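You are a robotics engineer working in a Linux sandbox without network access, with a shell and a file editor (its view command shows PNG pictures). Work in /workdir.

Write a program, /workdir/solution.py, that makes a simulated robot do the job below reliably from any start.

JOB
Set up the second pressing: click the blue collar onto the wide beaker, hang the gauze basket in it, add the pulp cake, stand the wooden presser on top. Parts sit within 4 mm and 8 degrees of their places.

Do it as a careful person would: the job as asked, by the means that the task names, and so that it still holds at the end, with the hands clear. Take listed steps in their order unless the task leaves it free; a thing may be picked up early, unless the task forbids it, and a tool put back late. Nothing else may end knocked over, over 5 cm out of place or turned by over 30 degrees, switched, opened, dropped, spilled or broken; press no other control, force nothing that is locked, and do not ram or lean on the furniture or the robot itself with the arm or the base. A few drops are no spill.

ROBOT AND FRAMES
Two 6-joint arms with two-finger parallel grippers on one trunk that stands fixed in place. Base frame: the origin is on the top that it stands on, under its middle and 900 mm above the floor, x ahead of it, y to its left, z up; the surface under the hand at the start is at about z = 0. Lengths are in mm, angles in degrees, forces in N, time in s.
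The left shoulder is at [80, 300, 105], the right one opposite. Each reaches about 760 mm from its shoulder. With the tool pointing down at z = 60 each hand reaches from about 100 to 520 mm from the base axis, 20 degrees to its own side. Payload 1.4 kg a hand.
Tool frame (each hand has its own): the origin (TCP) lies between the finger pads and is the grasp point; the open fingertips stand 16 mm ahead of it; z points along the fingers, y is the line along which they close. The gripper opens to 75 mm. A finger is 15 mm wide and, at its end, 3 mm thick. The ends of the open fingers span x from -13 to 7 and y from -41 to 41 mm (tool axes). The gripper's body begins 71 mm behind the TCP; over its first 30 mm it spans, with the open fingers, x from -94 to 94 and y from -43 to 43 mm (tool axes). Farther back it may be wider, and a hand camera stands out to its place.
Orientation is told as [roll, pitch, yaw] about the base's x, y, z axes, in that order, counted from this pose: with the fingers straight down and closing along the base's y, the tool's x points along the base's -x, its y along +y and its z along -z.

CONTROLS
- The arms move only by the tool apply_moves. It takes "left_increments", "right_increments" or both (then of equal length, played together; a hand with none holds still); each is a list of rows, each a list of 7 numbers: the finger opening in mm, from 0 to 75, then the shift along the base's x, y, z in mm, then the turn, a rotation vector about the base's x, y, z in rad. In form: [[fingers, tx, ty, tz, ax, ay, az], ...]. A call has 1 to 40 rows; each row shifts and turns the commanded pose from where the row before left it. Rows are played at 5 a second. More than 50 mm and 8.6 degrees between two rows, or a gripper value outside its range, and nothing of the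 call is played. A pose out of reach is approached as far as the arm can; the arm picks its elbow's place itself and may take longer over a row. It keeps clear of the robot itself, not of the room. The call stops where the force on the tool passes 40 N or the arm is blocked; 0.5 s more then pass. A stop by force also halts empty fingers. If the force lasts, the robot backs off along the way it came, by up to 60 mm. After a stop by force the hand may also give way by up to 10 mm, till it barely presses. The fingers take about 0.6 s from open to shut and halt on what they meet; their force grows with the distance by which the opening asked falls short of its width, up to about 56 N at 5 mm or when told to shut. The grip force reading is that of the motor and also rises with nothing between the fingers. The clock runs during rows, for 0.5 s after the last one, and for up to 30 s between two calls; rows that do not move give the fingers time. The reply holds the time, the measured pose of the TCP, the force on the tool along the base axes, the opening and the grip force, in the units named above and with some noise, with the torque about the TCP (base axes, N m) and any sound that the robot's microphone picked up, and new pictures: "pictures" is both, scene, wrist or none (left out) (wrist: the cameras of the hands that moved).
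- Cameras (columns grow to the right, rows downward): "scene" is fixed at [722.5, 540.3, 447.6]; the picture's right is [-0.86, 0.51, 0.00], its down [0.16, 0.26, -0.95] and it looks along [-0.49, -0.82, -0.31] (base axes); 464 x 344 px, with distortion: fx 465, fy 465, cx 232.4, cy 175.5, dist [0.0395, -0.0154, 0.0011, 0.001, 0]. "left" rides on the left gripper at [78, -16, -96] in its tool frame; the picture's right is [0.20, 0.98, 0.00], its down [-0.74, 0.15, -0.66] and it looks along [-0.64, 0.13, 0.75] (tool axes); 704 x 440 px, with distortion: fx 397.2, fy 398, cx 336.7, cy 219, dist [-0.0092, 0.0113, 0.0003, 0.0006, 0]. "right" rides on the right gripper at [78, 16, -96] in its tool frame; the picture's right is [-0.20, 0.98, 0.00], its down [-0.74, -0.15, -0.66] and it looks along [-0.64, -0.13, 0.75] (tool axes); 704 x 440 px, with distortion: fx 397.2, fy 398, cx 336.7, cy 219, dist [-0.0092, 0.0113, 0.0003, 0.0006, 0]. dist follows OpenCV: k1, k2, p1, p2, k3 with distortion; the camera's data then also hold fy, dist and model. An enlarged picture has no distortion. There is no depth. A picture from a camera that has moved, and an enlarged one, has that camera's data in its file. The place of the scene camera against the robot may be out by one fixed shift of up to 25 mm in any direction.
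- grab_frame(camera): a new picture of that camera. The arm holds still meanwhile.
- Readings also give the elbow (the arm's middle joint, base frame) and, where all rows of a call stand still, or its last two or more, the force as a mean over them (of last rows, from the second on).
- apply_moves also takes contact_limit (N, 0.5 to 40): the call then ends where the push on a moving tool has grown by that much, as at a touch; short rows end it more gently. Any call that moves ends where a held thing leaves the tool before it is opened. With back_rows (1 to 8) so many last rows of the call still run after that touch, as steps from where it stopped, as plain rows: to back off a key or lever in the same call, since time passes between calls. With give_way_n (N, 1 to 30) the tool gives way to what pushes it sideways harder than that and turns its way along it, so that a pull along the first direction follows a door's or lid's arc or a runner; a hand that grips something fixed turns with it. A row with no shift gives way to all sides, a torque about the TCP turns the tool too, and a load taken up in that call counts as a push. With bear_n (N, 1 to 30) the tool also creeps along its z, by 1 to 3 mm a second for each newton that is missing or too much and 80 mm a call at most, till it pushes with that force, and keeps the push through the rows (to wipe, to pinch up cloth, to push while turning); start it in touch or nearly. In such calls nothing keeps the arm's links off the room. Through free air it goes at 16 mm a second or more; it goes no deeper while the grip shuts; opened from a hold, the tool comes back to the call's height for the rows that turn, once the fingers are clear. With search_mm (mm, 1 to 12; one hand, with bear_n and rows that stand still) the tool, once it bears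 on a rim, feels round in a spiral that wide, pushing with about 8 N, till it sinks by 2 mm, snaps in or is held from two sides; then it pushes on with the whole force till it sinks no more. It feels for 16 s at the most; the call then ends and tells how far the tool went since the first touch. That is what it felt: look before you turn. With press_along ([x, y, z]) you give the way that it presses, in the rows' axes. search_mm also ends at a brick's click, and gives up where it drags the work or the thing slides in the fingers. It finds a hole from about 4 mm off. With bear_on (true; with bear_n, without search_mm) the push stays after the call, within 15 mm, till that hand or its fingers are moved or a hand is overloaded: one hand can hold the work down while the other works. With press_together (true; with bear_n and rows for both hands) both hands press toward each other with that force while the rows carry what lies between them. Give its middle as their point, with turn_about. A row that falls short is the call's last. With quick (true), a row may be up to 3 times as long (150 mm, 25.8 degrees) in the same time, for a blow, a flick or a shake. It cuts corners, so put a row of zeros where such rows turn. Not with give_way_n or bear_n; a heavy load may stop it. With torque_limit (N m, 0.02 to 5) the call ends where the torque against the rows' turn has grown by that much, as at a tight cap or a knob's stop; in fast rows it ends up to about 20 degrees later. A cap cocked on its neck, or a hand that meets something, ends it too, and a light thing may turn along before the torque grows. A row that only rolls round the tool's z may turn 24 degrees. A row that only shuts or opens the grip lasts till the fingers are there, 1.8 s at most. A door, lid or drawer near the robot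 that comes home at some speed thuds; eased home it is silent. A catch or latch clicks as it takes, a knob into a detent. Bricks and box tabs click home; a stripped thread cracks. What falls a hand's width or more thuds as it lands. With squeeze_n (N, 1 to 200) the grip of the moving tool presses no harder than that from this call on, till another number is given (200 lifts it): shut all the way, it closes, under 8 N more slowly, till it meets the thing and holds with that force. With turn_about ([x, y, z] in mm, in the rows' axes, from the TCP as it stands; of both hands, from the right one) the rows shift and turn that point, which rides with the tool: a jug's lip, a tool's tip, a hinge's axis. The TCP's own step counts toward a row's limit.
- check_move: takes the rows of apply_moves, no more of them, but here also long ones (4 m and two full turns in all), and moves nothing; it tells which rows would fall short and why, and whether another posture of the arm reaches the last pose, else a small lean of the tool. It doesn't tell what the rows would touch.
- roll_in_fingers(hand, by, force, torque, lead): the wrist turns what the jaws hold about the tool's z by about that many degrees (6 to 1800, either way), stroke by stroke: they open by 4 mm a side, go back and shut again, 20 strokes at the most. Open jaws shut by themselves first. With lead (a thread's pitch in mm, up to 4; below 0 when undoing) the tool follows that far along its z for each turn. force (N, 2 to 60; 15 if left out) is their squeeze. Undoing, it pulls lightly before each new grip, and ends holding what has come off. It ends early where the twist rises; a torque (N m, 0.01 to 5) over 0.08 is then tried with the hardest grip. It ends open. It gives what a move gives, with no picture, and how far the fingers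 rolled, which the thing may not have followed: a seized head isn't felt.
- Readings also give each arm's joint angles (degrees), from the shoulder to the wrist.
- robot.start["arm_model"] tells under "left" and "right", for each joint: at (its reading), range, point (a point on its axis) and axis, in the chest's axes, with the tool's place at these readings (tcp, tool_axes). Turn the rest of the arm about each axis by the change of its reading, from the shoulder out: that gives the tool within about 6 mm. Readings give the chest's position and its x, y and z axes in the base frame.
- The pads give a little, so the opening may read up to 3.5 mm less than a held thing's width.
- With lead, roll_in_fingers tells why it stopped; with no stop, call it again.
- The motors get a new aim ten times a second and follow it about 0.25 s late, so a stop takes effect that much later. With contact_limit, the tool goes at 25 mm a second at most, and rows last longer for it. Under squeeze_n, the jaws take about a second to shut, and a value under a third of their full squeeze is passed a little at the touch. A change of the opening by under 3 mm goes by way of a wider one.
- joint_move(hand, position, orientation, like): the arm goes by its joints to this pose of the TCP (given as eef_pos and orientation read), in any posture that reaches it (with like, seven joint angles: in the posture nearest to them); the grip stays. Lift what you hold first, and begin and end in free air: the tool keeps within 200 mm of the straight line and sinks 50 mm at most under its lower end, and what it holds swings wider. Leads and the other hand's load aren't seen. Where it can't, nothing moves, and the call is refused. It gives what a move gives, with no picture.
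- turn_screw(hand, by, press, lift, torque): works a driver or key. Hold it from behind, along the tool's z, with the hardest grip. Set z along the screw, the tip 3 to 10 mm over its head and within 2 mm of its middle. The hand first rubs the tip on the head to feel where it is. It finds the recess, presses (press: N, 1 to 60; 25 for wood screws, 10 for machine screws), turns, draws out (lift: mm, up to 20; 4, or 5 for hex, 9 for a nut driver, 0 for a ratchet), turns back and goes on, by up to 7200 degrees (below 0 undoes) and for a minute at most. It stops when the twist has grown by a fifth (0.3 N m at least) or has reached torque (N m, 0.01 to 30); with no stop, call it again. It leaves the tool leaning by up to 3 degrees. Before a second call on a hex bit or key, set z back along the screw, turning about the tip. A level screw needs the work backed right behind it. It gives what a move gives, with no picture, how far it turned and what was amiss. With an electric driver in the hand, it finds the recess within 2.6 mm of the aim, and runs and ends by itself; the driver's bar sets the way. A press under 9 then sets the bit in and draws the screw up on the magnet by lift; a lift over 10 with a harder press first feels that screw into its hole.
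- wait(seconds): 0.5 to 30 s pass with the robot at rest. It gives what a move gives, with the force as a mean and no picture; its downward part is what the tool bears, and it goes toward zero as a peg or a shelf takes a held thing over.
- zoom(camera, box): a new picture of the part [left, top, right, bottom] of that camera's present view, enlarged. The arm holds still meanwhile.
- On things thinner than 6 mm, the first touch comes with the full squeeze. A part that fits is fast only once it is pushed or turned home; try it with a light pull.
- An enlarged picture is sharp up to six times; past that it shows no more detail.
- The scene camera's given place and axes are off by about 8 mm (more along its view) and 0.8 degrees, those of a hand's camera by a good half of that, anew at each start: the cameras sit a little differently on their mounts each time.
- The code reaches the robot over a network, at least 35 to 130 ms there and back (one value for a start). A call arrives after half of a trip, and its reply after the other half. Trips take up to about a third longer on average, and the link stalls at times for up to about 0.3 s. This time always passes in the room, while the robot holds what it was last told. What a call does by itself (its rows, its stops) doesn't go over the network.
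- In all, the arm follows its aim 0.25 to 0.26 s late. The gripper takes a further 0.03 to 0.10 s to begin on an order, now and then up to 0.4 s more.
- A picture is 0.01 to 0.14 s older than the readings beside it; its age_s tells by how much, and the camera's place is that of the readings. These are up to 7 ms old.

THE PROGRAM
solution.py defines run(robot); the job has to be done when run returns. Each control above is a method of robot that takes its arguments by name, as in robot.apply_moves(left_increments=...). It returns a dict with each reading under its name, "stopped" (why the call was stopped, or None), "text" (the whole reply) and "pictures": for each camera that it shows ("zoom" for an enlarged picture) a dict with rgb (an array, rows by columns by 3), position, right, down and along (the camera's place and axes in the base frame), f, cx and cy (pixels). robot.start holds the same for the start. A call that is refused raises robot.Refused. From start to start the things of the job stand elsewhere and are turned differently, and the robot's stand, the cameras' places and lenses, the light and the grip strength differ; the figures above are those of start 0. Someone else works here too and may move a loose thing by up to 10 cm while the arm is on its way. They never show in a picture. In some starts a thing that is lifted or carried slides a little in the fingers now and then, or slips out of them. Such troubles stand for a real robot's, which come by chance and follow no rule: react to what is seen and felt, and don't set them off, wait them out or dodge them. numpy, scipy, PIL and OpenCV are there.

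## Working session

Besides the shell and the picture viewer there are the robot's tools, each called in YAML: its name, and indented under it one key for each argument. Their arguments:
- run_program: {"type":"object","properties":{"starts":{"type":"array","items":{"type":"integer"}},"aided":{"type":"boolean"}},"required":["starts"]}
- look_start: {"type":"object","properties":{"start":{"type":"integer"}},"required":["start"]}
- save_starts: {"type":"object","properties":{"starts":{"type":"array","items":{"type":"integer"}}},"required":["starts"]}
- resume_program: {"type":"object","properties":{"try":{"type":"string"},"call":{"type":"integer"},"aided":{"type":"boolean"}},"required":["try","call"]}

Start 0 reads:
time_s: 0.0
left_eef_pos: [397.3, 294.0, 117.6]
left_orientation: [-0.7, 0.2, 0.2]
left_force: [0.5, -0.2, 0.9]
left_ft_torque: [-0.04, 0.0, -0.02]
left_opening: 74.8
left_gripper_force: 0.0
left_joint angles: [0.6, 24.7, 0.0, 76.1, 79.4, 89.3, 0.8]
left_elbow: [188.6, 296.7, 344.1]
right_eef_pos: [398.3, -295.1, 124.7]
right_orientation: [0.7, 0.6, 0.3]
right_force: [-0.1, -0.1, -0.5]
right_ft_torque: [-0.01, 0.01, -0.02]
right_opening: 75.1
right_gripper_force: 0.1
right_joint angles: [0.5, 25.4, 0.0, 73.6, 81.6, 89.3, 0.2]
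right_elbow: [195.9, -299.2, 344.5]
chest position: [0.0, 0.1, 105.0]
chest axes: [[1.0, 0.0, 0.0], [0.0, 1.0, 0.0], [0.0, 0.0, 1.0]]
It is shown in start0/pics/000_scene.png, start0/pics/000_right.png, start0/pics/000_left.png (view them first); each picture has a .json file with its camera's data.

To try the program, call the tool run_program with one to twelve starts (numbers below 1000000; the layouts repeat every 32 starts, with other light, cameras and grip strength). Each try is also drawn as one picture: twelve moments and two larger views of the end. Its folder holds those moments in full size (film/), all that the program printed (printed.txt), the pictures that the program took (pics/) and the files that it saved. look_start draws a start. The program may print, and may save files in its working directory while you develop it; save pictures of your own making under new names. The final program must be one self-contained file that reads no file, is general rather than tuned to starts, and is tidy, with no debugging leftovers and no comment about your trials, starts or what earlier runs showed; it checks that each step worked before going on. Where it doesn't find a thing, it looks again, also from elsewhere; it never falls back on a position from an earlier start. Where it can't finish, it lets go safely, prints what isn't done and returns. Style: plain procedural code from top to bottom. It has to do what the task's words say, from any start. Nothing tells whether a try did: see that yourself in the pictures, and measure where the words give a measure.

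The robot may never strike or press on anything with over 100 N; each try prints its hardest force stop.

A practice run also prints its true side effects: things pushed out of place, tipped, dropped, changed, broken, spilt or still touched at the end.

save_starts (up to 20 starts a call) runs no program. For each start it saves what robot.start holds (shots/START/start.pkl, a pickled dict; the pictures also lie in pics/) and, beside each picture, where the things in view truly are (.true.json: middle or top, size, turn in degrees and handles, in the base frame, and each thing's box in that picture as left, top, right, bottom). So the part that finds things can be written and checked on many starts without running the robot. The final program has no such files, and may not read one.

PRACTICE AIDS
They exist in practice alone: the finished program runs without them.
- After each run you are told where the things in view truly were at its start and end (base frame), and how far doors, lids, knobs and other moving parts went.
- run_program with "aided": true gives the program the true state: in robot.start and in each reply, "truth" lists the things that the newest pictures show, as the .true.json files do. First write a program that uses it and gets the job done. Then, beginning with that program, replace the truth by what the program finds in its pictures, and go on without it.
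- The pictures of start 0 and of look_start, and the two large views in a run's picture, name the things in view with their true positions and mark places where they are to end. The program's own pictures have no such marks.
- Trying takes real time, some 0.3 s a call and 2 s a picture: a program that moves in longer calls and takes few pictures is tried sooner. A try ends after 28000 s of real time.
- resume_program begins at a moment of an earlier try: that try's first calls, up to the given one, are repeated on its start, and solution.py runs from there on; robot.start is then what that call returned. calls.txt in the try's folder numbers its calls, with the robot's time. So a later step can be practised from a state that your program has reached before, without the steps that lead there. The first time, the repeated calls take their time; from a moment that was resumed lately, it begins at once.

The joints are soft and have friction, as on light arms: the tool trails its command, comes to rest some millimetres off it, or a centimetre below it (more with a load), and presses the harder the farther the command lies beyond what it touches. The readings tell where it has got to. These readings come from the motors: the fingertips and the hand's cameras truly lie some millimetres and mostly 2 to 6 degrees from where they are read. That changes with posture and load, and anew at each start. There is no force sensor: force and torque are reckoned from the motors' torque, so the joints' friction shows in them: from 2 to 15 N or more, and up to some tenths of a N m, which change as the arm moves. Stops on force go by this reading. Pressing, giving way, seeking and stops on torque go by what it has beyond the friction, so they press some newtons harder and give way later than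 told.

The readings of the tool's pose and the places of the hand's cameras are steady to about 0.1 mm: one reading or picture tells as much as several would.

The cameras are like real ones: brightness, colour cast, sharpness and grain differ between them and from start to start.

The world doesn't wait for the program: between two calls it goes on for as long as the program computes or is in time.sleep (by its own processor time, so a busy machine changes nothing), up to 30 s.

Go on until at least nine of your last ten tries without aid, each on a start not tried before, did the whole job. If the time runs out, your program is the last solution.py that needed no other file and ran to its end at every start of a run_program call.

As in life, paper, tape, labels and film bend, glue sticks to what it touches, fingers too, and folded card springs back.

```bash
cd /workdir; ls -laR . | head -50; cat start0/pics/*.json; nproc; free -g; python3 -c "import cv2, scipy, numpy; print(cv2.__version__, scipy.__version__, numpy.__version__)"; pip list 2>/dev/null
```

```text
.:
total 16
drwxr-xr-x  4 agent agent 4096 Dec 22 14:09 .
drwxr-xr-x 22 root  root  4096 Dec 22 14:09 ..
drwxr-xr-x  2 agent agent 4096 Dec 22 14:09 pics
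drwxr-xr-x  3 agent agent 4096 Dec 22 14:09 start0

./pics:
total 8
drwxr-xr-x 2 agent agent 4096 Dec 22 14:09 .
drwxr-xr-x 4 agent agent 4096 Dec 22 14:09 ..

./start0:
total 12
drwxr-xr-x 3 agent agent 4096 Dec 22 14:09 .
drwxr-xr-x 4 agent agent 4096 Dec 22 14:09 ..
drwxr-xr-x 2 agent agent 4096 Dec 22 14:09 pics

./start0/pics:
total 996
drwxr-xr-x 2 agent agent   4096 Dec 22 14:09 .
drwxr-xr-x 3 agent agent   4096 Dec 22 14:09 ..
-rw-r--r-- 1 agent agent    274 Jan  1  1970 000_left.json
-rw-r--r-- 1 agent agent 353480 Jan  1  1970 000_left.png
-rw-r--r-- 1 agent agent    271 Jan  1  1970 000_right.json
-rw-r--r-- 1 agent agent 399146 Jan  1  1970 000_right.png
-rw-r--r-- 1 agent agent    269 Jan  1  1970 000_scene.json
-rw-r--r-- 1 agent agent 240586 Jan  1  1970 000_scene.png
{"position": [319.2, 279.0, 213.7], "right": [-0.2073, 0.9782, -0.0109], "down": [0.7404, 0.1641, 0.6518], "along": [0.6393, 0.1271, -0.7584], "f": 397.2, "cx": 336.7, "cy": 219.0, "fy": 398.0, "dist": [-0.0092, 0.0113, 0.0003, 0.0006, 0], "model": "radial", "age_s": 0.027}{"position": [320.4, -280.5, 222.2], "right": [0.197, 0.9804, 0.0091], "down": [0.7464, -0.156, 0.647], "along": [0.6357, -0.1206, -0.7624], "f": 397.2, "cx": 336.7, "cy": 219.0, "fy": 398.0, "dist": [-0.0092, 0.0113, 0.0003, 0.0006, 0], "model": "radial", "age_s": 0.05}{"position": [722.5, 540.3, 447.6], "right": [-0.858, 0.5136, 0.0], "down": [0.1573, 0.2627, -0.952], "along": [-0.489, -0.8168, -0.3062], "f": 465.0, "cx": 232.4, "cy": 175.5, "fy": 465.0, "dist": [0.0395, -0.0154, 0.0011, 0.001, 0], "model": "radial", "age_s": 0.086}2
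               total        used        free      shared  buff/cache   available
Mem:               3           0           3           0           0           3
Swap:              0           0           0
4.12.0 1.16.1 2.3.5
```

View /workdir/start0/pics/000_scene.png

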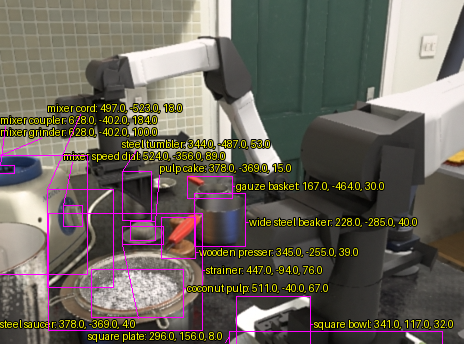

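View /workdir/start0/pics/000_right.png

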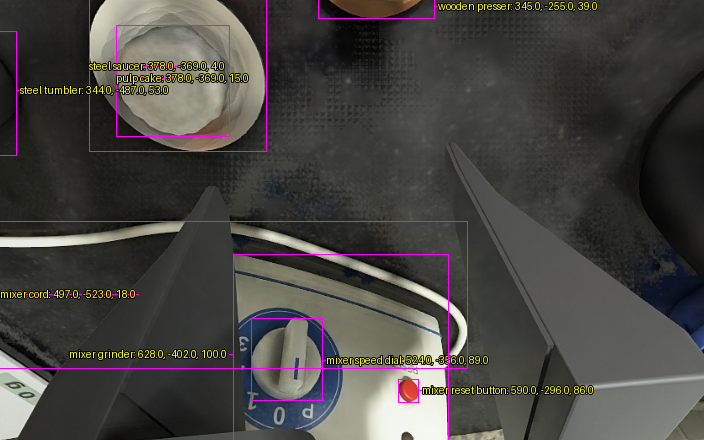

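View /workdir/start0/pics/000_left.png

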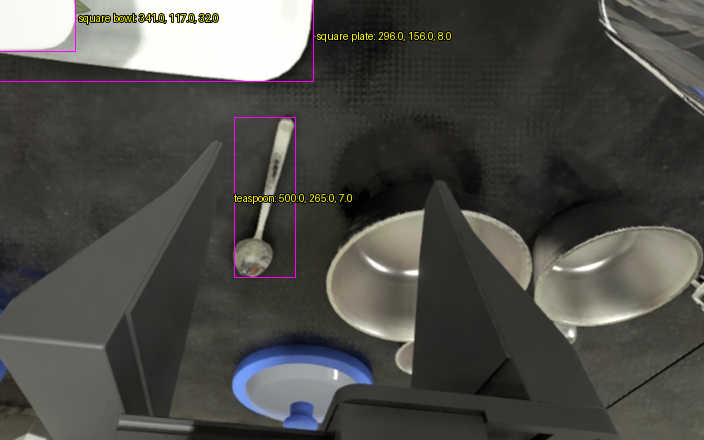

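save_starts:
  starts: [0,1,2,3,4,5,6,7,8,9,10,11,12,13,14,15]

```text
shots/0: start.pkl, pics/000_scene.true.json, pics/000_right.true.json, pics/000_left.true.json
shots/1: start.pkl, pics/000_scene.true.json, pics/000_right.true.json, pics/000_left.true.json
shots/2: start.pkl, pics/000_scene.true.json, pics/000_right.true.json, pics/000_left.true.json
shots/3: start.pkl, pics/000_scene.true.json, pics/000_right.true.json, pics/000_left.true.json
shots/4: start.pkl, pics/000_scene.true.json, pics/000_right.true.json, pics/000_left.true.json
shots/5: start.pkl, pics/000_scene.true.json, pics/000_right.true.json, pics/000_left.true.json
shots/6: start.pkl, pics/000_scene.true.json, pics/000_right.true.json, pics/000_left.true.json
shots/7: start.pkl, pics/000_scene.true.json, pics/000_right.true.json, pics/000_left.true.json
shots/8: start.pkl, pics/000_scene.true.json, pics/000_right.true.json, pics/000_left.true.json
shots/9: start.pkl, pics/000_scene.true.json, pics/000_right.true.json, pics/000_left.true.json
shots/10: start.pkl, pics/000_scene.true.json, pics/000_right.true.json, pics/000_left.true.json
shots/11: start.pkl, pics/000_scene.true.json, pics/000_right.true.json, pics/000_left.true.json
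shots/12: start.pkl, pics/000_scene.true.json, pics/000_right.true.json, pics/000_left.true.json
shots/13: start.pkl, pics/000_scene.true.json, pics/000_right.true.json, pics/000_left.true.json
shots/14: start.pkl, pics/000_scene.true.json, pics/000_right.true.json, pics/000_left.true.json
shots/15: start.pkl, pics/000_scene.true.json, pics/000_right.true.json, pics/000_left.true.json
```

look_start:
  start: 1

```text
time_s: 0.0
left_eef_pos: [397.4, 294.9, 122.2]
left_orientation: [-0.6, -0.8, 0.2]
left_force: [0.2, -0.9, -0.8]
left_ft_torque: [-0.01, 0.0, 0.02]
left_opening: 75.0
left_gripper_force: 0.0
left_joint angles: [0.5, 23.8, 0.0, 76.3, 79.2, 89.4, 0.7]
left_elbow: [187.4, 296.2, 346.0]
right_eef_pos: [398.0, -293.8, 124.9]
right_orientation: [0.8, 0.6, -0.2]
right_force: [0.3, 0.4, -0.4]
right_ft_torque: [0.01, -0.03, 0.01]
right_opening: 75.1
right_gripper_force: 0.1
right_joint angles: [0.5, 25.4, 0.0, 73.5, 81.7, 89.2, 0.8]
right_elbow: [191.6, -298.7, 346.4]
chest position: [0.1, 0.1, 105.0]
chest axes: [[1.0, 0.0, 0.0], [0.0, 1.0, 0.0], [0.0, 0.0, 1.0]]
pictures: runs/002_start1/pics/000_scene.png, runs/002_start1/pics/000_right.png, runs/002_start1/pics/000_left.png
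```

```bash
cd /workdir; ls -R shots/0 runs; for f in shots/0/pics/*.true.json; do echo $f; cat $f; echo; done; python3 -c "
import pickle
d=pickle.load(open('shots/0/start.pkl','rb'))
for k,v in d.items():
    if k!='pictures': print(k, ':', v)
for k,v in d['pictures'].items():
    print(k,{a:(b if a!='rgb' else b.shape) for a,b in v.items()})
"
```

```text
runs:
002_start1

runs/002_start1:
pics

runs/002_start1/pics:
000_left.json
000_left.png
000_right.json
000_right.png
000_scene.json
000_scene.png

shots/0:
pics
start.pkl

shots/0/pics:
000_left.json
000_left.png
000_left.true.json
000_right.json
000_right.png
000_right.true.json
000_scene.json
000_scene.png
000_scene.true.json
shots/0/pics/000_left.true.json
{"time_s": 0.0, "things": [{"name": "wide steel beaker", "centre": [228.0, -285.0, 40.0], "size": [112.0, 112.0, 80.0], "yaw": -90.0, "tilt": 0, "foot_top_z": [0.0, 80.0]}, {"name": "gauze basket", "centre": [167.0, -464.0, 30.0], "size": [165.0, 94.0, 59.0], "yaw": -86.0, "tilt": 0, "foot_top_z": [0.0, 59.0]}, {"name": "pulp cake", "centre": [378.0, -369.0, 15.0], "size": [52.0, 51.0, 26.0], "yaw": -87.0, "tilt": 0, "foot_top_z": [2.0, 28.0]}, {"name": "wooden presser", "centre": [345.0, -255.0, 39.0], "size": [67.0, 67.0, 78.0], "yaw": -90.0, "tilt": 0, "foot_top_z": [0.0, 78.0]}, {"name": "mixer speed dial", "centre": [524.0, -356.0, 89.0], "handles": [[518.0, -351.0, 90.0]], "moves": "turns", "axis": [0.77, -0.62, -0.12], "pivot": [531.0, -361.0, 88.0], "now": -0.0, "shut_open": [0.0, 105.0]}, {"name": "steel saucer", "centre": [378.0, -369.0, 4.0], "size": [90.0, 90.0, 7.0], "yaw": -87.0, "tilt": 0, "foot_top_z": [0.0, 7.0]}, {"name": "teaspoon", "centre": [500.0, 265.0, 7.0], "size": [140.0, 29.0, 14.0], "yaw": -6.0, "tilt": 0, "foot_top_z": [0.0, 14.0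], "handles": [[481.0, 267.0, 7.0]], "box": [234, 117, 295, 277]}, {"name": "mixer reset button", "centre": [590.0, -296.0, 86.0], "handles": [[588.0, -293.0, 87.0]], "moves": "slides", "axis": [0.67, -0.73, -0.13], "now": -0.0, "shut_open": [0.0, 3.0]}, {"name": "square bowl", "centre": [341.0, 117.0, 32.0], "size": [135.0, 124.0, 57.0], "yaw": -78.0, "tilt": 0, "foot_top_z": [3.0, 60.0], "box": [-35, -15, 75, 51]}, {"name": "square plate", "centre": [296.0, 156.0, 8.0], "size": [227.0, 239.0, 17.0], "yaw": -85.0, "tilt": 0, "foot_top_z": [0.0, 17.0], "box": [-13, -14, 313, 81]}, {"name": "steel tumbler", "centre": [344.0, -487.0, 53.0], "size": [74.0, 74.0, 105.0], "yaw": -90.0, "tilt": 0, "foot_top_z": [0.0, 105.0]}, {"name": "strainer", "centre": [447.0, -94.0, 76.0], "size": [345.0, 180.0, 67.0], "yaw": -139.0, "tilt": 0, "foot_top_z": [42.0, 109.0]}, {"name": "mixer grinder", "centre": [628.0, -402.0, 100.0], "size": [211.0, 208.0, 200.0], "yaw": -132.0, "tilt": 0, "foot_top_z": [0.0, 200.0]}, {"name": "mixer coupler", "centre": [628.0, -402.0, 184.0], "moves": "turns", "axis": [0.0, 0.0, 1.0], "pivot": [628.0, -402.0, 178.0], "now": -0.0, "shut_open": [0.0, 360.0]}, {"name": "mixer cord", "centre": [497.0, -523.0, 18.0], "corners": [[793.0, -429.0, 4.0], [657.0, -242.0, 4.0], [260.0, -842.0, 28.0], [260.0, -862.0, 162.0]], "top_z": 180.0}, {"name": "coconut pulp", "centre": [511.0, -40.0, 67.0], "corners": [[566.0, -20.0, 68.0], [493.0, 16.0, 68.0], [454.0, -39.0, 67.0], [502.0, -100.0, 75.0]], "top_z": 87.0}]}
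shots/0/pics/000_right.true.json
{"time_s": 0.0, "things": [{"name": "wide steel beaker", "centre": [228.0, -285.0, 40.0], "size": [112.0, 112.0, 80.0], "yaw": -90.0, "tilt": 0, "foot_top_z": [0.0, 80.0]}, {"name": "gauze basket", "centre": [167.0, -464.0, 30.0], "size": [165.0, 94.0, 59.0], "yaw": -86.0, "tilt": 0, "foot_top_z": [0.0, 59.0]}, {"name": "pulp cake", "centre": [378.0, -369.0, 15.0], "size": [52.0, 51.0, 26.0], "yaw": -87.0, "tilt": 0, "foot_top_z": [2.0, 28.0], "box": [116, 25, 229, 136]}, {"name": "wooden presser", "centre": [345.0, -255.0, 39.0], "size": [67.0, 67.0, 78.0], "yaw": -90.0, "tilt": 0, "foot_top_z": [0.0, 78.0], "box": [318, -13, 434, 18]}, {"name": "mixer speed dial", "centre": [524.0, -356.0, 89.0], "handles": [[518.0, -351.0, 90.0]], "moves": "turns", "axis": [0.77, -0.62, -0.12], "pivot": [531.0, -361.0, 88.0], "now": -0.0, "shut_open": [0.0, 105.0], "box": [251, 318, 322, 400]}, {"name": "steel saucer", "centre": [378.0, -369.0, 4.0], "size": [90.0, 90.0, 7.0], "yaw": -87.0, "tilt": 0, "foot_top_z": [0.0, 7.0], "box": [89, -13, 266, 151]}, {"name": "teaspoon", "centre": [500.0, 265.0, 7.0], "size": [140.0, 29.0, 14.0], "yaw": -6.0, "tilt": 0, "foot_top_z": [0.0, 14.0], "handles": [[481.0, 267.0, 7.0]]}, {"name": "mixer reset button", "centre": [590.0, -296.0, 86.0], "handles": [[588.0, -293.0, 87.0]], "moves": "slides", "axis": [0.67, -0.73, -0.13], "now": -0.0, "shut_open": [0.0, 3.0], "box": [398, 379, 418, 402]}, {"name": "square bowl", "centre": [341.0, 117.0, 32.0], "size": [135.0, 124.0, 57.0], "yaw": -78.0, "tilt": 0, "foot_top_z": [3.0, 60.0]}, {"name": "square plate", "centre": [296.0, 156.0, 8.0], "size": [227.0, 239.0, 17.0], "yaw": -85.0, "tilt": 0, "foot_top_z": [0.0, 17.0]}, {"name": "steel tumbler", "centre": [344.0, -487.0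, 53.0], "size": [74.0, 74.0, 105.0], "yaw": -90.0, "tilt": 0, "foot_top_z": [0.0, 105.0], "box": [-34, 31, 16, 155]}, {"name": "strainer", "centre": [447.0, -94.0, 76.0], "size": [345.0, 180.0, 67.0], "yaw": -139.0, "tilt": 0, "foot_top_z": [42.0, 109.0]}, {"name": "mixer grinder", "centre": [628.0, -402.0, 100.0], "size": [211.0, 208.0, 200.0], "yaw": -132.0, "tilt": 0, "foot_top_z": [0.0, 200.0], "box": [233, 254, 448, 452]}, {"name": "mixer coupler", "centre": [628.0, -402.0, 184.0], "moves": "turns", "axis": [0.0, 0.0, 1.0], "pivot": [628.0, -402.0, 178.0], "now": -0.0, "shut_open": [0.0, 360.0]}, {"name": "mixer cord", "centre": [497.0, -523.0, 18.0], "corners": [[793.0, -429.0, 4.0], [657.0, -242.0, 4.0], [260.0, -842.0, 28.0], [260.0, -862.0, 162.0]], "top_z": 180.0, "box": [-34, 221, 467, 368]}, {"name": "coconut pulp", "centre": [511.0, -40.0, 67.0], "corners": [[566.0, -20.0, 68.0], [493.0, 16.0, 68.0], [454.0, -39.0, 67.0], [502.0, -100.0, 75.0]], "top_z": 87.0}]}
shots/0/pics/000_scene.true.json
{"time_s": 0.0, "things": [{"name": "wide steel beaker", "centre": [228.0, -285.0, 40.0], "size": [112.0, 112.0, 80.0], "yaw": -90.0, "tilt": 0, "foot_top_z": [0.0, 80.0], "box": [194, 193, 245, 246]}, {"name": "gauze basket", "centre": [167.0, -464.0, 30.0], "size": [165.0, 94.0, 59.0], "yaw": -86.0, "tilt": 0, "foot_top_z": [0.0, 59.0], "box": [187, 176, 232, 198]}, {"name": "pulp cake", "centre": [378.0, -369.0, 15.0], "size": [52.0, 51.0, 26.0], "yaw": -87.0, "tilt": 0, "foot_top_z": [2.0, 28.0], "box": [130, 221, 155, 240]}, {"name": "wooden presser", "centre": [345.0, -255.0, 39.0], "size": [67.0, 67.0, 78.0], "yaw": -90.0, "tilt": 0, "foot_top_z": [0.0, 78.0], "box": [161, 217, 195, 258]}, {"name": "mixer speed dial", "centre": [524.0, -356.0, 89.0], "handles":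 [[518.0, -351.0, 90.0]], "moves": "turns", "axis": [0.77, -0.62, -0.12], "pivot": [531.0, -361.0, 88.0], "now": -0.0, "shut_open": [0.0, 105.0], "box": [63, 205, 82, 226]}, {"name": "steel saucer", "centre": [378.0, -369.0, 4.0], "size": [90.0, 90.0, 7.0], "yaw": -87.0, "tilt": 0, "foot_top_z": [0.0, 7.0], "box": [122, 226, 163, 244]}, {"name": "teaspoon", "centre": [500.0, 265.0, 7.0], "size": [140.0, 29.0, 14.0], "yaw": -6.0, "tilt": 0, "foot_top_z": [0.0, 14.0], "handles": [[481.0, 267.0, 7.0]]}, {"name": "mixer reset button", "centre": [590.0, -296.0, 86.0], "handles": [[588.0, -293.0, 87.0]], "moves": "slides", "axis": [0.67, -0.73, -0.13], "now": -0.0, "shut_open": [0.0, 3.0]}, {"name": "square bowl", "centre": [341.0, 117.0, 32.0], "size": [135.0, 124.0, 57.0], "yaw": -78.0, "tilt": 0, "foot_top_z": [3.0, 60.0], "box": [236, 296, 310, 353]}, {"name": "square plate", "centre": [296.0, 156.0, 8.0], "size": [227.0, 239.0, 17.0], "yaw": -85.0, "tilt": 0, "foot_top_z": [0.0, 17.0], "box": [229, 331, 442, 354]}, {"name": "steel tumbler", "centre": [344.0, -487.0, 53.0], "size": [74.0, 74.0, 105.0], "yaw": -90.0, "tilt": 0, "foot_top_z": [0.0, 105.0], "box": [122, 171, 151, 220]}, {"name": "strainer", "centre": [447.0, -94.0, 76.0], "size": [345.0, 180.0, 67.0], "yaw": -139.0, "tilt": 0, "foot_top_z": [42.0, 109.0], "box": [48, 213, 202, 330]}, {"name": "mixer grinder", "centre": [628.0, -402.0, 100.0], "size": [211.0, 208.0, 200.0], "yaw": -132.0, "tilt": 0, "foot_top_z": [0.0, 200.0], "box": [-4, 155, 87, 274]}, {"name": "mixer coupler", "centre": [628.0, -402.0, 184.0], "moves": "turns", "axis": [0.0, 0.0, 1.0], "pivot": [628.0, -402.0, 178.0], "now": -0.0, "shut_open": [0.0, 360.0], "box": [-4, 165, 14, 173]}, {"name": "mixer cord", "centre": [497.0, -523.0, 18.0],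 "corners": [[793.0, -429.0, 4.0], [657.0, -242.0, 4.0], [260.0, -842.0, 28.0], [260.0, -862.0, 162.0]], "top_z": 180.0, "box": [47, 189, 113, 287]}, {"name": "coconut pulp", "centre": [511.0, -40.0, 67.0], "corners": [[566.0, -20.0, 68.0], [493.0, 16.0, 68.0], [454.0, -39.0, 67.0], [502.0, -100.0, 75.0]], "top_z": 87.0, "box": [91, 269, 183, 317]}]}
stopped : None
text : time_s: 0.0
left_eef_pos: [397.3, 294.0, 117.6]
left_orientation: [-0.7, 0.2, 0.2]
left_force: [0.5, -0.2, 0.9]
left_ft_torque: [-0.04, 0.0, -0.02]
left_opening: 74.8
left_gripper_force: 0.0
left_joint angles: [0.6, 24.7, 0.0, 76.1, 79.4, 89.3, 0.8]
left_elbow: [188.6, 296.7, 344.1]
right_eef_pos: [398.3, -295.1, 124.7]
right_orientation: [0.7, 0.6, 0.3]
right_force: [-0.1, -0.1, -0.5]
right_ft_torque: [-0.01, 0.01, -0.02]
right_opening: 75.1
right_gripper_force: 0.1
right_joint angles: [0.5, 25.4, 0.0, 73.6, 81.6, 89.3, 0.2]
right_elbow: [195.9, -299.2, 344.5]
chest position: [0.0, 0.1, 105.0]
chest axes: [[1.0, 0.0, 0.0], [0.0, 1.0, 0.0], [0.0, 0.0, 1.0]]
time_s : 0.0
left_eef_pos : [397.3, 294.0, 117.6]
left_orientation : [-0.7, 0.2, 0.2]
left_force : [0.5, -0.2, 0.9]
left_ft_torque : [-0.04, 0.0, -0.02]
left_opening : 74.8
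left_gripper_force : 0.0
left_joint angles : [0.6, 24.7, 0.0, 76.1, 79.4, 89.3, 0.8]
left_elbow : [188.6, 296.7, 344.1]
right_eef_pos : [398.3, -295.1, 124.7]
right_orientation : [0.7, 0.6, 0.3]
right_force : [-0.1, -0.1, -0.5]
right_ft_torque : [-0.01, 0.01, -0.02]
right_opening : 75.1
right_gripper_force : 0.1
right_joint angles : [0.5, 25.4, 0.0, 73.6, 81.6, 89.3, 0.2]
right_elbow : [195.9, -299.2, 344.5]
chest position : [0.0, 0.1, 105.0]
chest axes : [[1.0, 0.0, 0.0], [0.0, 1.0, 0.0], [0.0, 0.0, 1.0]]
arm_model : {'left': {'at': [0.58, 24.72, 0.0, 76.13, 79.35, 89.3, 0.76], 'range': [[-148.0, 173.0], [-88.0, 118.0], [0.0, 0.0], [2.0, 175.0], [-88.0, 88.0], [2.0, 178.0], [-118.0, 118.0]], 'point': [[60.0, 300.0, -40.9], [80.0, 299.8, 0.0], [80.0, 299.8, 0.0], [190.4, 298.7, 239.8], [442.3, 296.1, 252.6], [481.5, 295.8, 178.5], [441.9, 295.7, 143.4]], 'axis': [[0.0, 0.0, -1.0], [0.01, 1.0, 0.0], [0.0, 0.0, 0.0], [0.01, 1.0, 0.0], [0.01, 1.0, 0.0], [0.9999, -0.01, -0.0036], [0.0037, 0.0121, 0.9999]], 'slides': [False, False, False, False, False, False, False], 'tcp': [397.4, 294.0, 12.5], 'tool_axes': [[-1.0, -0.0032, 0.0037], [-0.0033, 0.9999, -0.0121], [-0.0037, -0.0121, -0.9999]]}, 'right': {'at': [0.47, 25.4, 0.0, 73.58, 81.62, 89.34, 0.18], 'range': [[-148.0, 173.0], [-88.0, 118.0], [0.0, 0.0], [2.0, 175.0], [-88.0, 88.0], [2.0, 178.0], [-118.0, 118.0]], 'point': [[60.0, -300.0, -40.9], [80.0, -299.8, 0.0], [80.0, -299.8, 0.0], [193.2, -298.9, 238.5], [444.6, -296.8, 259.5], [483.3, -296.5, 185.1], [443.4, -296.4, 150.2]], 'axis': [[0.0, 0.0, 1.0], [-0.0083, 1.0, 0.0], [0.0, 0.0, 0.0], [-0.0083, 1.0, 0.0], [-0.0083, 1.0, 0.0], [-0.9999, -0.0083, 0.0105], [-0.0106, 0.0114, -0.9999]], 'slides': [False, False, False, False, False, False, False], 'tcp': [398.1, -295.2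, 19.7], 'tool_axes': [[-0.9999, -0.0051, 0.0106], [-0.005, 0.9999, 0.0115], [-0.0106, 0.0114, -0.9999]]}}
scene {'position': array([722.5, 540.3, 447.6]), 'right': array([-0.858 ,  0.5136,  0.    ]), 'down': array([ 0.1573,  0.2627, -0.952 ]), 'along': array([-0.489 , -0.8168, -0.3062]), 'f': 465.0, 'cx': 232.4, 'cy': 175.5, 'fy': 465.0, 'dist': array([ 0.0395, -0.0154,  0.0011,  0.001 ,  0.    ]), 'model': 'radial', 'age_s': 0.086, 'rgb': (344, 464, 3)}
right {'position': array([ 320.4, -280.5,  222.2]), 'right': array([0.197 , 0.9804, 0.0091]), 'down': array([ 0.7464, -0.156 ,  0.647 ]), 'along': array([ 0.6357, -0.1206, -0.7624]), 'f': 397.2, 'cx': 336.7, 'cy': 219.0, 'fy': 398.0, 'dist': array([-0.0092,  0.0113,  0.0003,  0.0006,  0.    ]), 'model': 'radial', 'age_s': 0.05, 'rgb': (440, 704, 3)}
left {'position': array([319.2, 279. , 213.7]), 'right': array([-0.2073,  0.9782, -0.0109]), 'down': array([0.7404, 0.1641, 0.6518]), 'along': array([ 0.6393,  0.1271, -0.7584]), 'f': 397.2, 'cx': 336.7, 'cy': 219.0, 'fy': 398.0, 'dist': array([-0.0092,  0.0113,  0.0003,  0.0006,  0.    ]), 'model': 'radial', 'age_s': 0.027, 'rgb': (440, 704, 3)}
```

View /workdir/runs/002_start1/pics/000_scene.png

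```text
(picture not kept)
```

save_starts:
  starts: [16,17,18,19,20,21,22,23,24,25,26,27,28,29,30,31]

```text
shots/16: start.pkl, pics/000_scene.true.json, pics/000_right.true.json, pics/000_left.true.json
shots/17: start.pkl, pics/000_scene.true.json, pics/000_right.true.json, pics/000_left.true.json
shots/18: start.pkl, pics/000_scene.true.json, pics/000_right.true.json, pics/000_left.true.json
shots/19: start.pkl, pics/000_scene.true.json, pics/000_right.true.json, pics/000_left.true.json
shots/20: start.pkl, pics/000_scene.true.json, pics/000_right.true.json, pics/000_left.true.json
shots/21: start.pkl, pics/000_scene.true.json, pics/000_right.true.json, pics/000_left.true.json
shots/22: start.pkl, pics/000_scene.true.json, pics/000_right.true.json, pics/000_left.true.json
shots/23: start.pkl, pics/000_scene.true.json, pics/000_right.true.json, pics/000_left.true.json
shots/24: start.pkl, pics/000_scene.true.json, pics/000_right.true.json, pics/000_left.true.json
shots/25: start.pkl, pics/000_scene.true.json, pics/000_right.true.json, pics/000_left.true.json
shots/26: start.pkl, pics/000_scene.true.json, pics/000_right.true.json, pics/000_left.true.json
shots/27: start.pkl, pics/000_scene.true.json, pics/000_right.true.json, pics/000_left.true.json
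shots/28: start.pkl, pics/000_scene.true.json, pics/000_right.true.json, pics/000_left.true.json
shots/29: start.pkl, pics/000_scene.true.json, pics/000_right.true.json, pics/000_left.true.json
shots/30: start.pkl, pics/000_scene.true.json, pics/000_right.true.json, pics/000_left.true.json
shots/31: start.pkl, pics/000_scene.true.json, pics/000_right.true.json, pics/000_left.true.json
```

```bash
cd /workdir; cat > tab.py <<'E'
import json,pickle,glob,sys
names=['blue collar','wide steel beaker','gauze basket','pulp cake','wooden presser','steel tumbler','steel saucer']
alln={}
for s in range(32):
    try: t=json.load(open(f'shots/{s}/pics/000_scene.true.json'))
    except: continue
    d=pickle.load(open(f'shots/{s}/start.pkl','rb'))
    th={x['name']:x for x in t['things']}
    for n,x in th.items(): alln.setdefault(n,[]).append((s,x))
    print(s,' | '.join((f"{n.split()[-1][:4]} {th[n]['centre'][0]:.0f},{th[n]['centre'][1]:.0f} y{th[n]['yaw']:.0f}" if n in th else n.split()[-1][:4]+' -') for n in names), d['pictures']['scene']['position'], d['left_eef_pos'])
for n,l in alln.items(): print(n,len(l),l[0])
E
python3 tab.py
```

```text
0 coll - | beak 228,-285 y-90 | bask 167,-464 y-86 | cake 378,-369 y-87 | pres 345,-255 y-90 | tumb 344,-487 y-90 | sauc 378,-369 y-87 [722.5 540.3 447.6] [397.3, 294.0, 117.6]
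1 coll 245,198 y-88 | beak 228,15 y-90 | bask 188,-163 y-84 | cake 396,-77 y-93 | pres 345,45 y-90 | tumb 344,-187 y-90 | sauc 396,-77 y-93 [141.6 775.9 323.6] [397.4, 294.9, 122.2]
2 coll 195,201 y-92 | beak 228,15 y-90 | bask 200,-159 y-93 | cake 394,-64 y-94 | pres 345,45 y-90 | tumb 344,-187 y-90 | sauc 394,-64 y-94 [-255.3  594.8  455.2] [397.9, 294.3, 123.2]
3 coll 237,260 y165 | beak 228,65 y-90 | bask 189,-119 y-93 | cake 361,-11 y-85 | pres 345,95 y-90 | tumb 344,-137 y-90 | sauc - [ 401.4 1139.8  426.6] [396.6, 293.9, 121.4]
4 coll 209,135 y167 | beak 228,-35 y-90 | bask 211,-201 y-98 | cake 376,-122 y-86 | pres 345,-5 y-90 | tumb 344,-237 y-90 | sauc 376,-122 y-86 [149.1 769.8 338.8] [397.4, 294.9, 121.6]
5 coll 243,238 y8 | beak 228,15 y-90 | bask 193,-161 y-67 | cake 374,-67 y-83 | pres 345,45 y-90 | tumb 344,-187 y-90 | sauc 374,-67 y-83 [212.6 794.3 338.3] [396.3, 294.8, 122.2]
6 coll 269,209 y79 | beak 228,15 y-90 | bask 207,-183 y-85 | cake 353,-82 y-95 | pres 345,45 y-90 | tumb 344,-187 y-90 | sauc 353,-82 y-95 [ 344.9 1076.6  575.9] [397.0, 293.9, 123.0]
7 coll 269,219 y-12 | beak 228,15 y-90 | bask 202,-175 y-99 | cake 355,-60 y-89 | pres 345,45 y-90 | tumb 344,-187 y-90 | sauc 355,-60 y-89 [  57.4 1117.8  400.3] [396.1, 294.3, 122.6]
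8 coll 230,189 y-164 | beak 228,15 y-90 | bask 182,-175 y-105 | cake 372,-66 y-100 | pres 345,45 y-90 | tumb 344,-187 y-90 | sauc 372,-66 y-100 [360.1 737.9 409.6] [396.7, 294.5, 121.6]
9 coll 135,-9 y93 | beak 228,-185 y-90 | bask 211,-354 y-94 | cake 383,-283 y-88 | pres 345,-155 y-90 | tumb 344,-387 y-90 | sauc 383,-283 y-88 [-478.3 -458.8  450.5] [397.2, 293.3, 117.3]
10 coll 238,193 y16 | beak 228,15 y-90 | bask 165,-159 y-98 | cake 379,-52 y-87 | pres 345,45 y-90 | tumb 344,-187 y-90 | sauc 379,-52 y-87 [380.8 757.3 304.9] [396.7, 294.6, 122.7]
11 coll 250,301 y5 | beak 228,115 y-90 | bask 163,-118 y-178 | cake 388,56 y-94 | pres 165,-6 y153 | tumb 344,-87 y-90 | sauc 388,56 y-94 [290.9 804.9 465.5] [397.3, 294.5, 126.8]
12 coll 168,128 y171 | beak 175,-61 y94 | bask 190,-246 y-91 | cake 367,-183 y-96 | pres 345,-55 y-90 | tumb 344,-287 y-90 | sauc 367,-183 y-96 [ 141.9 1977.4  702.1] [397.1, 293.8, 108.3]
13 coll 252,203 y-106 | beak 163,11 y-104 | bask 151,-146 y166 | cake 350,-67 y-56 | pres 345,45 y-90 | tumb 344,-187 y-90 | sauc 350,-67 y-56 [360.9 782.4 304. ] [397.3, 294.3, 123.5]
14 coll 240,205 y-143 | beak 228,15 y-90 | bask 183,-173 y-103 | cake 375,-50 y-89 | pres 345,45 y-90 | tumb 344,-187 y-90 | sauc - [-240.5  616.8  510.4] [397.9, 294.6, 122.6]
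15 coll 302,183 y180 | beak 228,15 y-90 | bask 118,-148 y-39 | cake 372,-74 y-94 | pres 345,45 y-90 | tumb 344,-187 y-90 | sauc - [-271.7  643.7  509.7] [396.8, 293.9, 122.9]
16 coll 231,270 y-155 | beak 228,65 y-90 | bask 177,-118 y109 | cake 355,-18 y-84 | pres 345,95 y-90 | tumb 344,-137 y-90 | sauc - [309.2 834.  331.9] [397.2, 293.2, 123.5]
17 coll 266,249 y32 | beak 228,65 y-90 | bask 197,-121 y-89 | cake 375,-23 y-90 | pres 345,95 y-90 | tumb 344,-137 y-90 | sauc - [193.1 801.  443.5] [397.0, 293.5, 122.3]
18 coll 165,-134 y-8 | beak 228,-285 y-90 | bask 158,-456 y-113 | cake 369,-373 y-86 | pres 345,-255 y-90 | tumb 344,-487 y-90 | sauc 369,-373 y-86 [-798.9 -747.6  567.1] [397.6, 293.7, 124.6]
19 coll 174,-73 y18 | beak 228,-285 y-90 | bask 182,-476 y74 | cake 384,-360 y-94 | pres 345,-255 y-90 | tumb 344,-487 y-90 | sauc 384,-360 y-94 [-770.2 -742.4  647.1] [398.3, 294.0, 121.8]
20 coll 189,190 y-91 | beak 228,15 y-90 | bask 214,-149 y-85 | cake 380,-75 y-87 | pres 345,45 y-90 | tumb 344,-187 y-90 | sauc 380,-75 y-87 [134.3 749.  414.3] [398.3, 294.1, 124.8]
21 coll 219,-106 y23 | beak 228,-285 y-90 | bask 48,-474 y-168 | cake 388,-361 y-93 | pres 345,-255 y-90 | tumb 344,-487 y-90 | sauc 388,-361 y-93 [-503.2 -671.1  441.2] [397.1, 294.2, 126.3]
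22 coll 267,318 y4 | beak 180,54 y-175 | bask 142,-109 y-177 | cake 324,32 y-82 | pres 345,145 y-90 | tumb - | sauc 324,32 y-82 [-356.  1052.2  542.3] [306.8, 295.4, 120.4]
23 coll 210,127 y-8 | beak 228,-85 y-90 | bask 190,-255 y-71 | cake 371,-170 y-100 | pres 345,-55 y-90 | tumb 344,-287 y-90 | sauc 371,-170 y-100 [ 265.7 1116.6  371.9] [397.2, 293.8, 118.5]
24 coll 255,259 y83 | beak 228,65 y-90 | bask 218,-105 y-92 | cake 99,-29 y-163 | pres 345,95 y-90 | tumb 344,-137 y-90 | sauc - [449.6 741.9 521.6] [398.5, 293.4, 122.4]
25 coll 219,193 y1 | beak 228,15 y-90 | bask 217,-168 y110 | cake 392,-59 y-97 | pres 345,45 y-90 | tumb 344,-187 y-90 | sauc 392,-59 y-97 [ 156.6 1104.7  401.3] [394.2, 293.2, 117.3]
26 coll 221,297 y88 | beak 178,115 y-90 | bask 151,-45 y-93 | cake 303,39 y-78 | pres 295,145 y-90 | tumb 294,-87 y-90 | sauc - [167.8 868.3 367.2] [396.7, 294.3, 126.9]
27 coll 264,213 y-90 | beak 228,15 y-90 | bask 217,-175 y-98 | cake 388,-56 y-92 | pres 345,45 y-90 | tumb 344,-187 y-90 | sauc 388,-56 y-92 [306.7 771.6 332.2] [397.5, 294.7, 123.2]
28 coll 254,330 y-166 | beak 228,115 y-90 | bask 152,-64 y68 | cake 381,33 y-79 | pres 345,145 y-90 | tumb 344,-87 y-90 | sauc - [180.7 895.8 318.5] [398.0, 294.0, 126.9]
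29 coll 166,120 y-171 | beak 153,-55 y102 | bask 222,-249 y-98 | cake 373,-160 y-89 | pres 345,-55 y-90 | tumb 344,-287 y-90 | sauc 373,-160 y-89 [159.4 769.3 400.5] [397.9, 294.1, 117.8]
30 coll - | beak 228,-85 y-90 | bask 238,-280 y-94 | cake 364,-144 y-83 | pres 71,-140 y176 | tumb 344,-287 y-90 | sauc 364,-144 y-83 [720.3 487.2 491.4] [397.3, 293.4, 118.4]
31 coll 175,35 y5 | beak 228,-185 y-90 | bask 212,-371 y-101 | cake 393,-274 y-99 | pres 345,-155 y-90 | tumb 344,-387 y-90 | sauc 393,-274 y-99 [ 390.  1060.   472.5] [397.4, 294.7, 111.6]
wide steel beaker 32 (0, {'name': 'wide steel beaker', 'centre': [228.0, -285.0, 40.0], 'size': [112.0, 112.0, 80.0], 'yaw': -90.0, 'tilt': 0, 'foot_top_z': [0.0, 80.0], 'box': [194, 193, 245, 246]})
gauze basket 32 (0, {'name': 'gauze basket', 'centre': [167.0, -464.0, 30.0], 'size': [165.0, 94.0, 59.0], 'yaw': -86.0, 'tilt': 0, 'foot_top_z': [0.0, 59.0], 'box': [187, 176, 232, 198]})
pulp cake 32 (0, {'name': 'pulp cake', 'centre': [378.0, -369.0, 15.0], 'size': [52.0, 51.0, 26.0], 'yaw': -87.0, 'tilt': 0, 'foot_top_z': [2.0, 28.0], 'box': [130, 221, 155, 240]})
wooden presser 32 (0, {'name': 'wooden presser', 'centre': [345.0, -255.0, 39.0], 'size': [67.0, 67.0, 78.0], 'yaw': -90.0, 'tilt': 0, 'foot_top_z': [0.0, 78.0], 'box': [161, 217, 195, 258]})
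mixer speed dial 14 (0, {'name': 'mixer speed dial', 'centre': [524.0, -356.0, 89.0], 'handles': [[518.0, -351.0, 90.0]], 'moves': 'turns', 'axis': [0.77, -0.62, -0.12], 'pivot': [531.0, -361.0, 88.0], 'now': -0.0, 'shut_open': [0.0, 105.0], 'box': [63, 205, 82, 226]})
steel saucer 24 (0, {'name': 'steel saucer', 'centre': [378.0, -369.0, 4.0], 'size': [90.0, 90.0, 7.0], 'yaw': -87.0, 'tilt': 0, 'foot_top_z': [0.0, 7.0], 'box': [122, 226, 163, 244]})
teaspoon 10 (0, {'name': 'teaspoon', 'centre': [500.0, 265.0, 7.0], 'size': [140.0, 29.0, 14.0], 'yaw': -6.0, 'tilt': 0, 'foot_top_z': [0.0, 14.0], 'handles': [[481.0, 267.0, 7.0]]})
mixer reset button 7 (0, {'name': 'mixer reset button', 'centre': [590.0, -296.0, 86.0], 'handles': [[588.0, -293.0, 87.0]], 'moves': 'slides', 'axis': [0.67, -0.73, -0.13], 'now': -0.0, 'shut_open': [0.0, 3.0]})
square bowl 32 (0, {'name': 'square bowl', 'centre': [341.0, 117.0, 32.0], 'size': [135.0, 124.0, 57.0], 'yaw': -78.0, 'tilt': 0, 'foot_top_z': [3.0, 60.0], 'box': [236, 296, 310, 353]})
square plate 27 (0, {'name': 'square plate', 'centre': [296.0, 156.0, 8.0], 'size': [227.0, 239.0, 17.0], 'yaw': -85.0, 'tilt': 0, 'foot_top_z': [0.0, 17.0], 'box': [229, 331, 442, 354]})
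steel tumbler 31 (0, {'name': 'steel tumbler', 'centre': [344.0, -487.0, 53.0], 'size': [74.0, 74.0, 105.0], 'yaw': -90.0, 'tilt': 0, 'foot_top_z': [0.0, 105.0], 'box': [122, 171, 151, 220]})
strainer 30 (0, {'name': 'strainer', 'centre': [447.0, -94.0, 76.0], 'size': [345.0, 180.0, 67.0], 'yaw': -139.0, 'tilt': 0, 'foot_top_z': [42.0, 109.0], 'box': [48, 213, 202, 330]})
mixer grinder 8 (0, {'name': 'mixer grinder', 'centre': [628.0, -402.0, 100.0], 'size': [211.0, 208.0, 200.0], 'yaw': -132.0, 'tilt': 0, 'foot_top_z': [0.0, 200.0], 'box': [-4, 155, 87, 274]})
mixer coupler 5 (0, {'name': 'mixer coupler', 'centre': [628.0, -402.0, 184.0], 'moves': 'turns', 'axis': [0.0, 0.0, 1.0], 'pivot': [628.0, -402.0, 178.0], 'now': -0.0, 'shut_open': [0.0, 360.0], 'box': [-4, 165, 14, 173]})
mixer cord 32 (0, {'name': 'mixer cord', 'centre': [497.0, -523.0, 18.0], 'corners': [[793.0, -429.0, 4.0], [657.0, -242.0, 4.0], [260.0, -842.0, 28.0], [260.0, -862.0, 162.0]], 'top_z': 180.0, 'box': [47, 189, 113, 287]})
coconut pulp 29 (0, {'name': 'coconut pulp', 'centre': [511.0, -40.0, 67.0], 'corners': [[566.0, -20.0, 68.0], [493.0, 16.0, 68.0], [454.0, -39.0, 67.0], [502.0, -100.0, 75.0]], 'top_z': 87.0, 'box': [91, 269, 183, 317]})
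blue collar 30 (1, {'name': 'blue collar', 'centre': [245.0, 198.0, 8.0], 'size': [190.0, 125.0, 15.0], 'yaw': -88.0, 'tilt': 0, 'foot_top_z': [0.0, 15.0], 'box': [159, 248, 252, 325]})
steel pot 26 (1, {'name': 'steel pot', 'centre': [513.0, 261.0, 50.0], 'size': [200.0, 200.0, 100.0], 'yaw': -90.0, 'tilt': 0, 'foot_top_z': [0.0, 100.0], 'box': [-5, 208, 77, 331]})
kitchen scale tare button 21 (1, {'name': 'kitchen scale tare button', 'centre': [545.0, -364.0, 19.0], 'handles': [[545.0, -364.0, 21.0]], 'moves': 'slides', 'axis': [0.0, 0.0, -1.0], 'now': -0.0, 'shut_open': [0.0, 2.0]})
garlic bowl 22 (1, {'name': 'garlic bowl', 'centre': [220.0, -330.0, 12.0], 'size': [80.0, 76.0, 23.0], 'yaw': -90.0, 'tilt': 0, 'foot_top_z': [0.0, 23.0], 'box': [236, 167, 270, 182]})
chilli paste bowl 18 (1, {'name': 'chilli paste bowl', 'centre': [235.0, 397.0, 18.0], 'size': [66.0, 63.0, 31.0], 'yaw': -90.0, 'tilt': 0, 'foot_top_z': [3.0, 34.0], 'box': [154, 335, 221, 353]})
peeled garlic clove 6 (2, {'name': 'peeled garlic clove', 'centre': [230.0, -331.0, 8.0], 'corners': [[234.0, -320.0, 7.0], [226.0, -320.0, 7.0], [224.0, -342.0, 9.0], [234.0, -340.0, 7.0]], 'top_z': 14.0, 'box': [311, 224, 318, 229]})
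kitchen scale 8 (3, {'name': 'kitchen scale', 'centre': [600.0, -400.0, 9.0], 'size': [170.0, 220.0, 18.0], 'yaw': 180.0, 'tilt': 0, 'foot_top_z': [0.0, 18.0]})
mixer plug 3 (11, {'name': 'mixer plug', 'centre': [260.0, -473.0, 210.0], 'size': [36.0, 40.0, 43.0], 'yaw': -180.0, 'tilt': 90, 'foot_top_z': [190.0, 230.0], 'box': [184, 51, 192, 57]})
```

```bash
cd /workdir; mkdir -p v; cat > mont.py <<'E'
import pickle,cv2,numpy as np,sys
def mont(ims,cols):
    h=max(i.shape[0] for i in ims); w=max(i.shape[1] for i in ims)
    rows=(len(ims)+cols-1)//cols
    M=np.zeros((rows*h,cols*w,3),np.uint8)
    for k,i in enumerate(ims):
        M[k//cols*h:k//cols*h+i.shape[0],k%cols*w:k%cols*w+i.shape[1]]=i
    return M
if __name__=='__main__':
  for a in (0,16):
    ims=[]
    for s in range(a,a+16):
        d=pickle.load(open(f'shots/{s}/start.pkl','rb'))
        im=d['pictures']['scene']['rgb'][:,:,::-1].copy()
        cv2.putText(im,str(s),(5,25),0,0.8,(0,255,255),2)
        ims.append(im)
    cv2.imwrite(f'v/scenes{a}.png',mont(ims,4))
E
python3 mont.py
```

```text
(no output)
```

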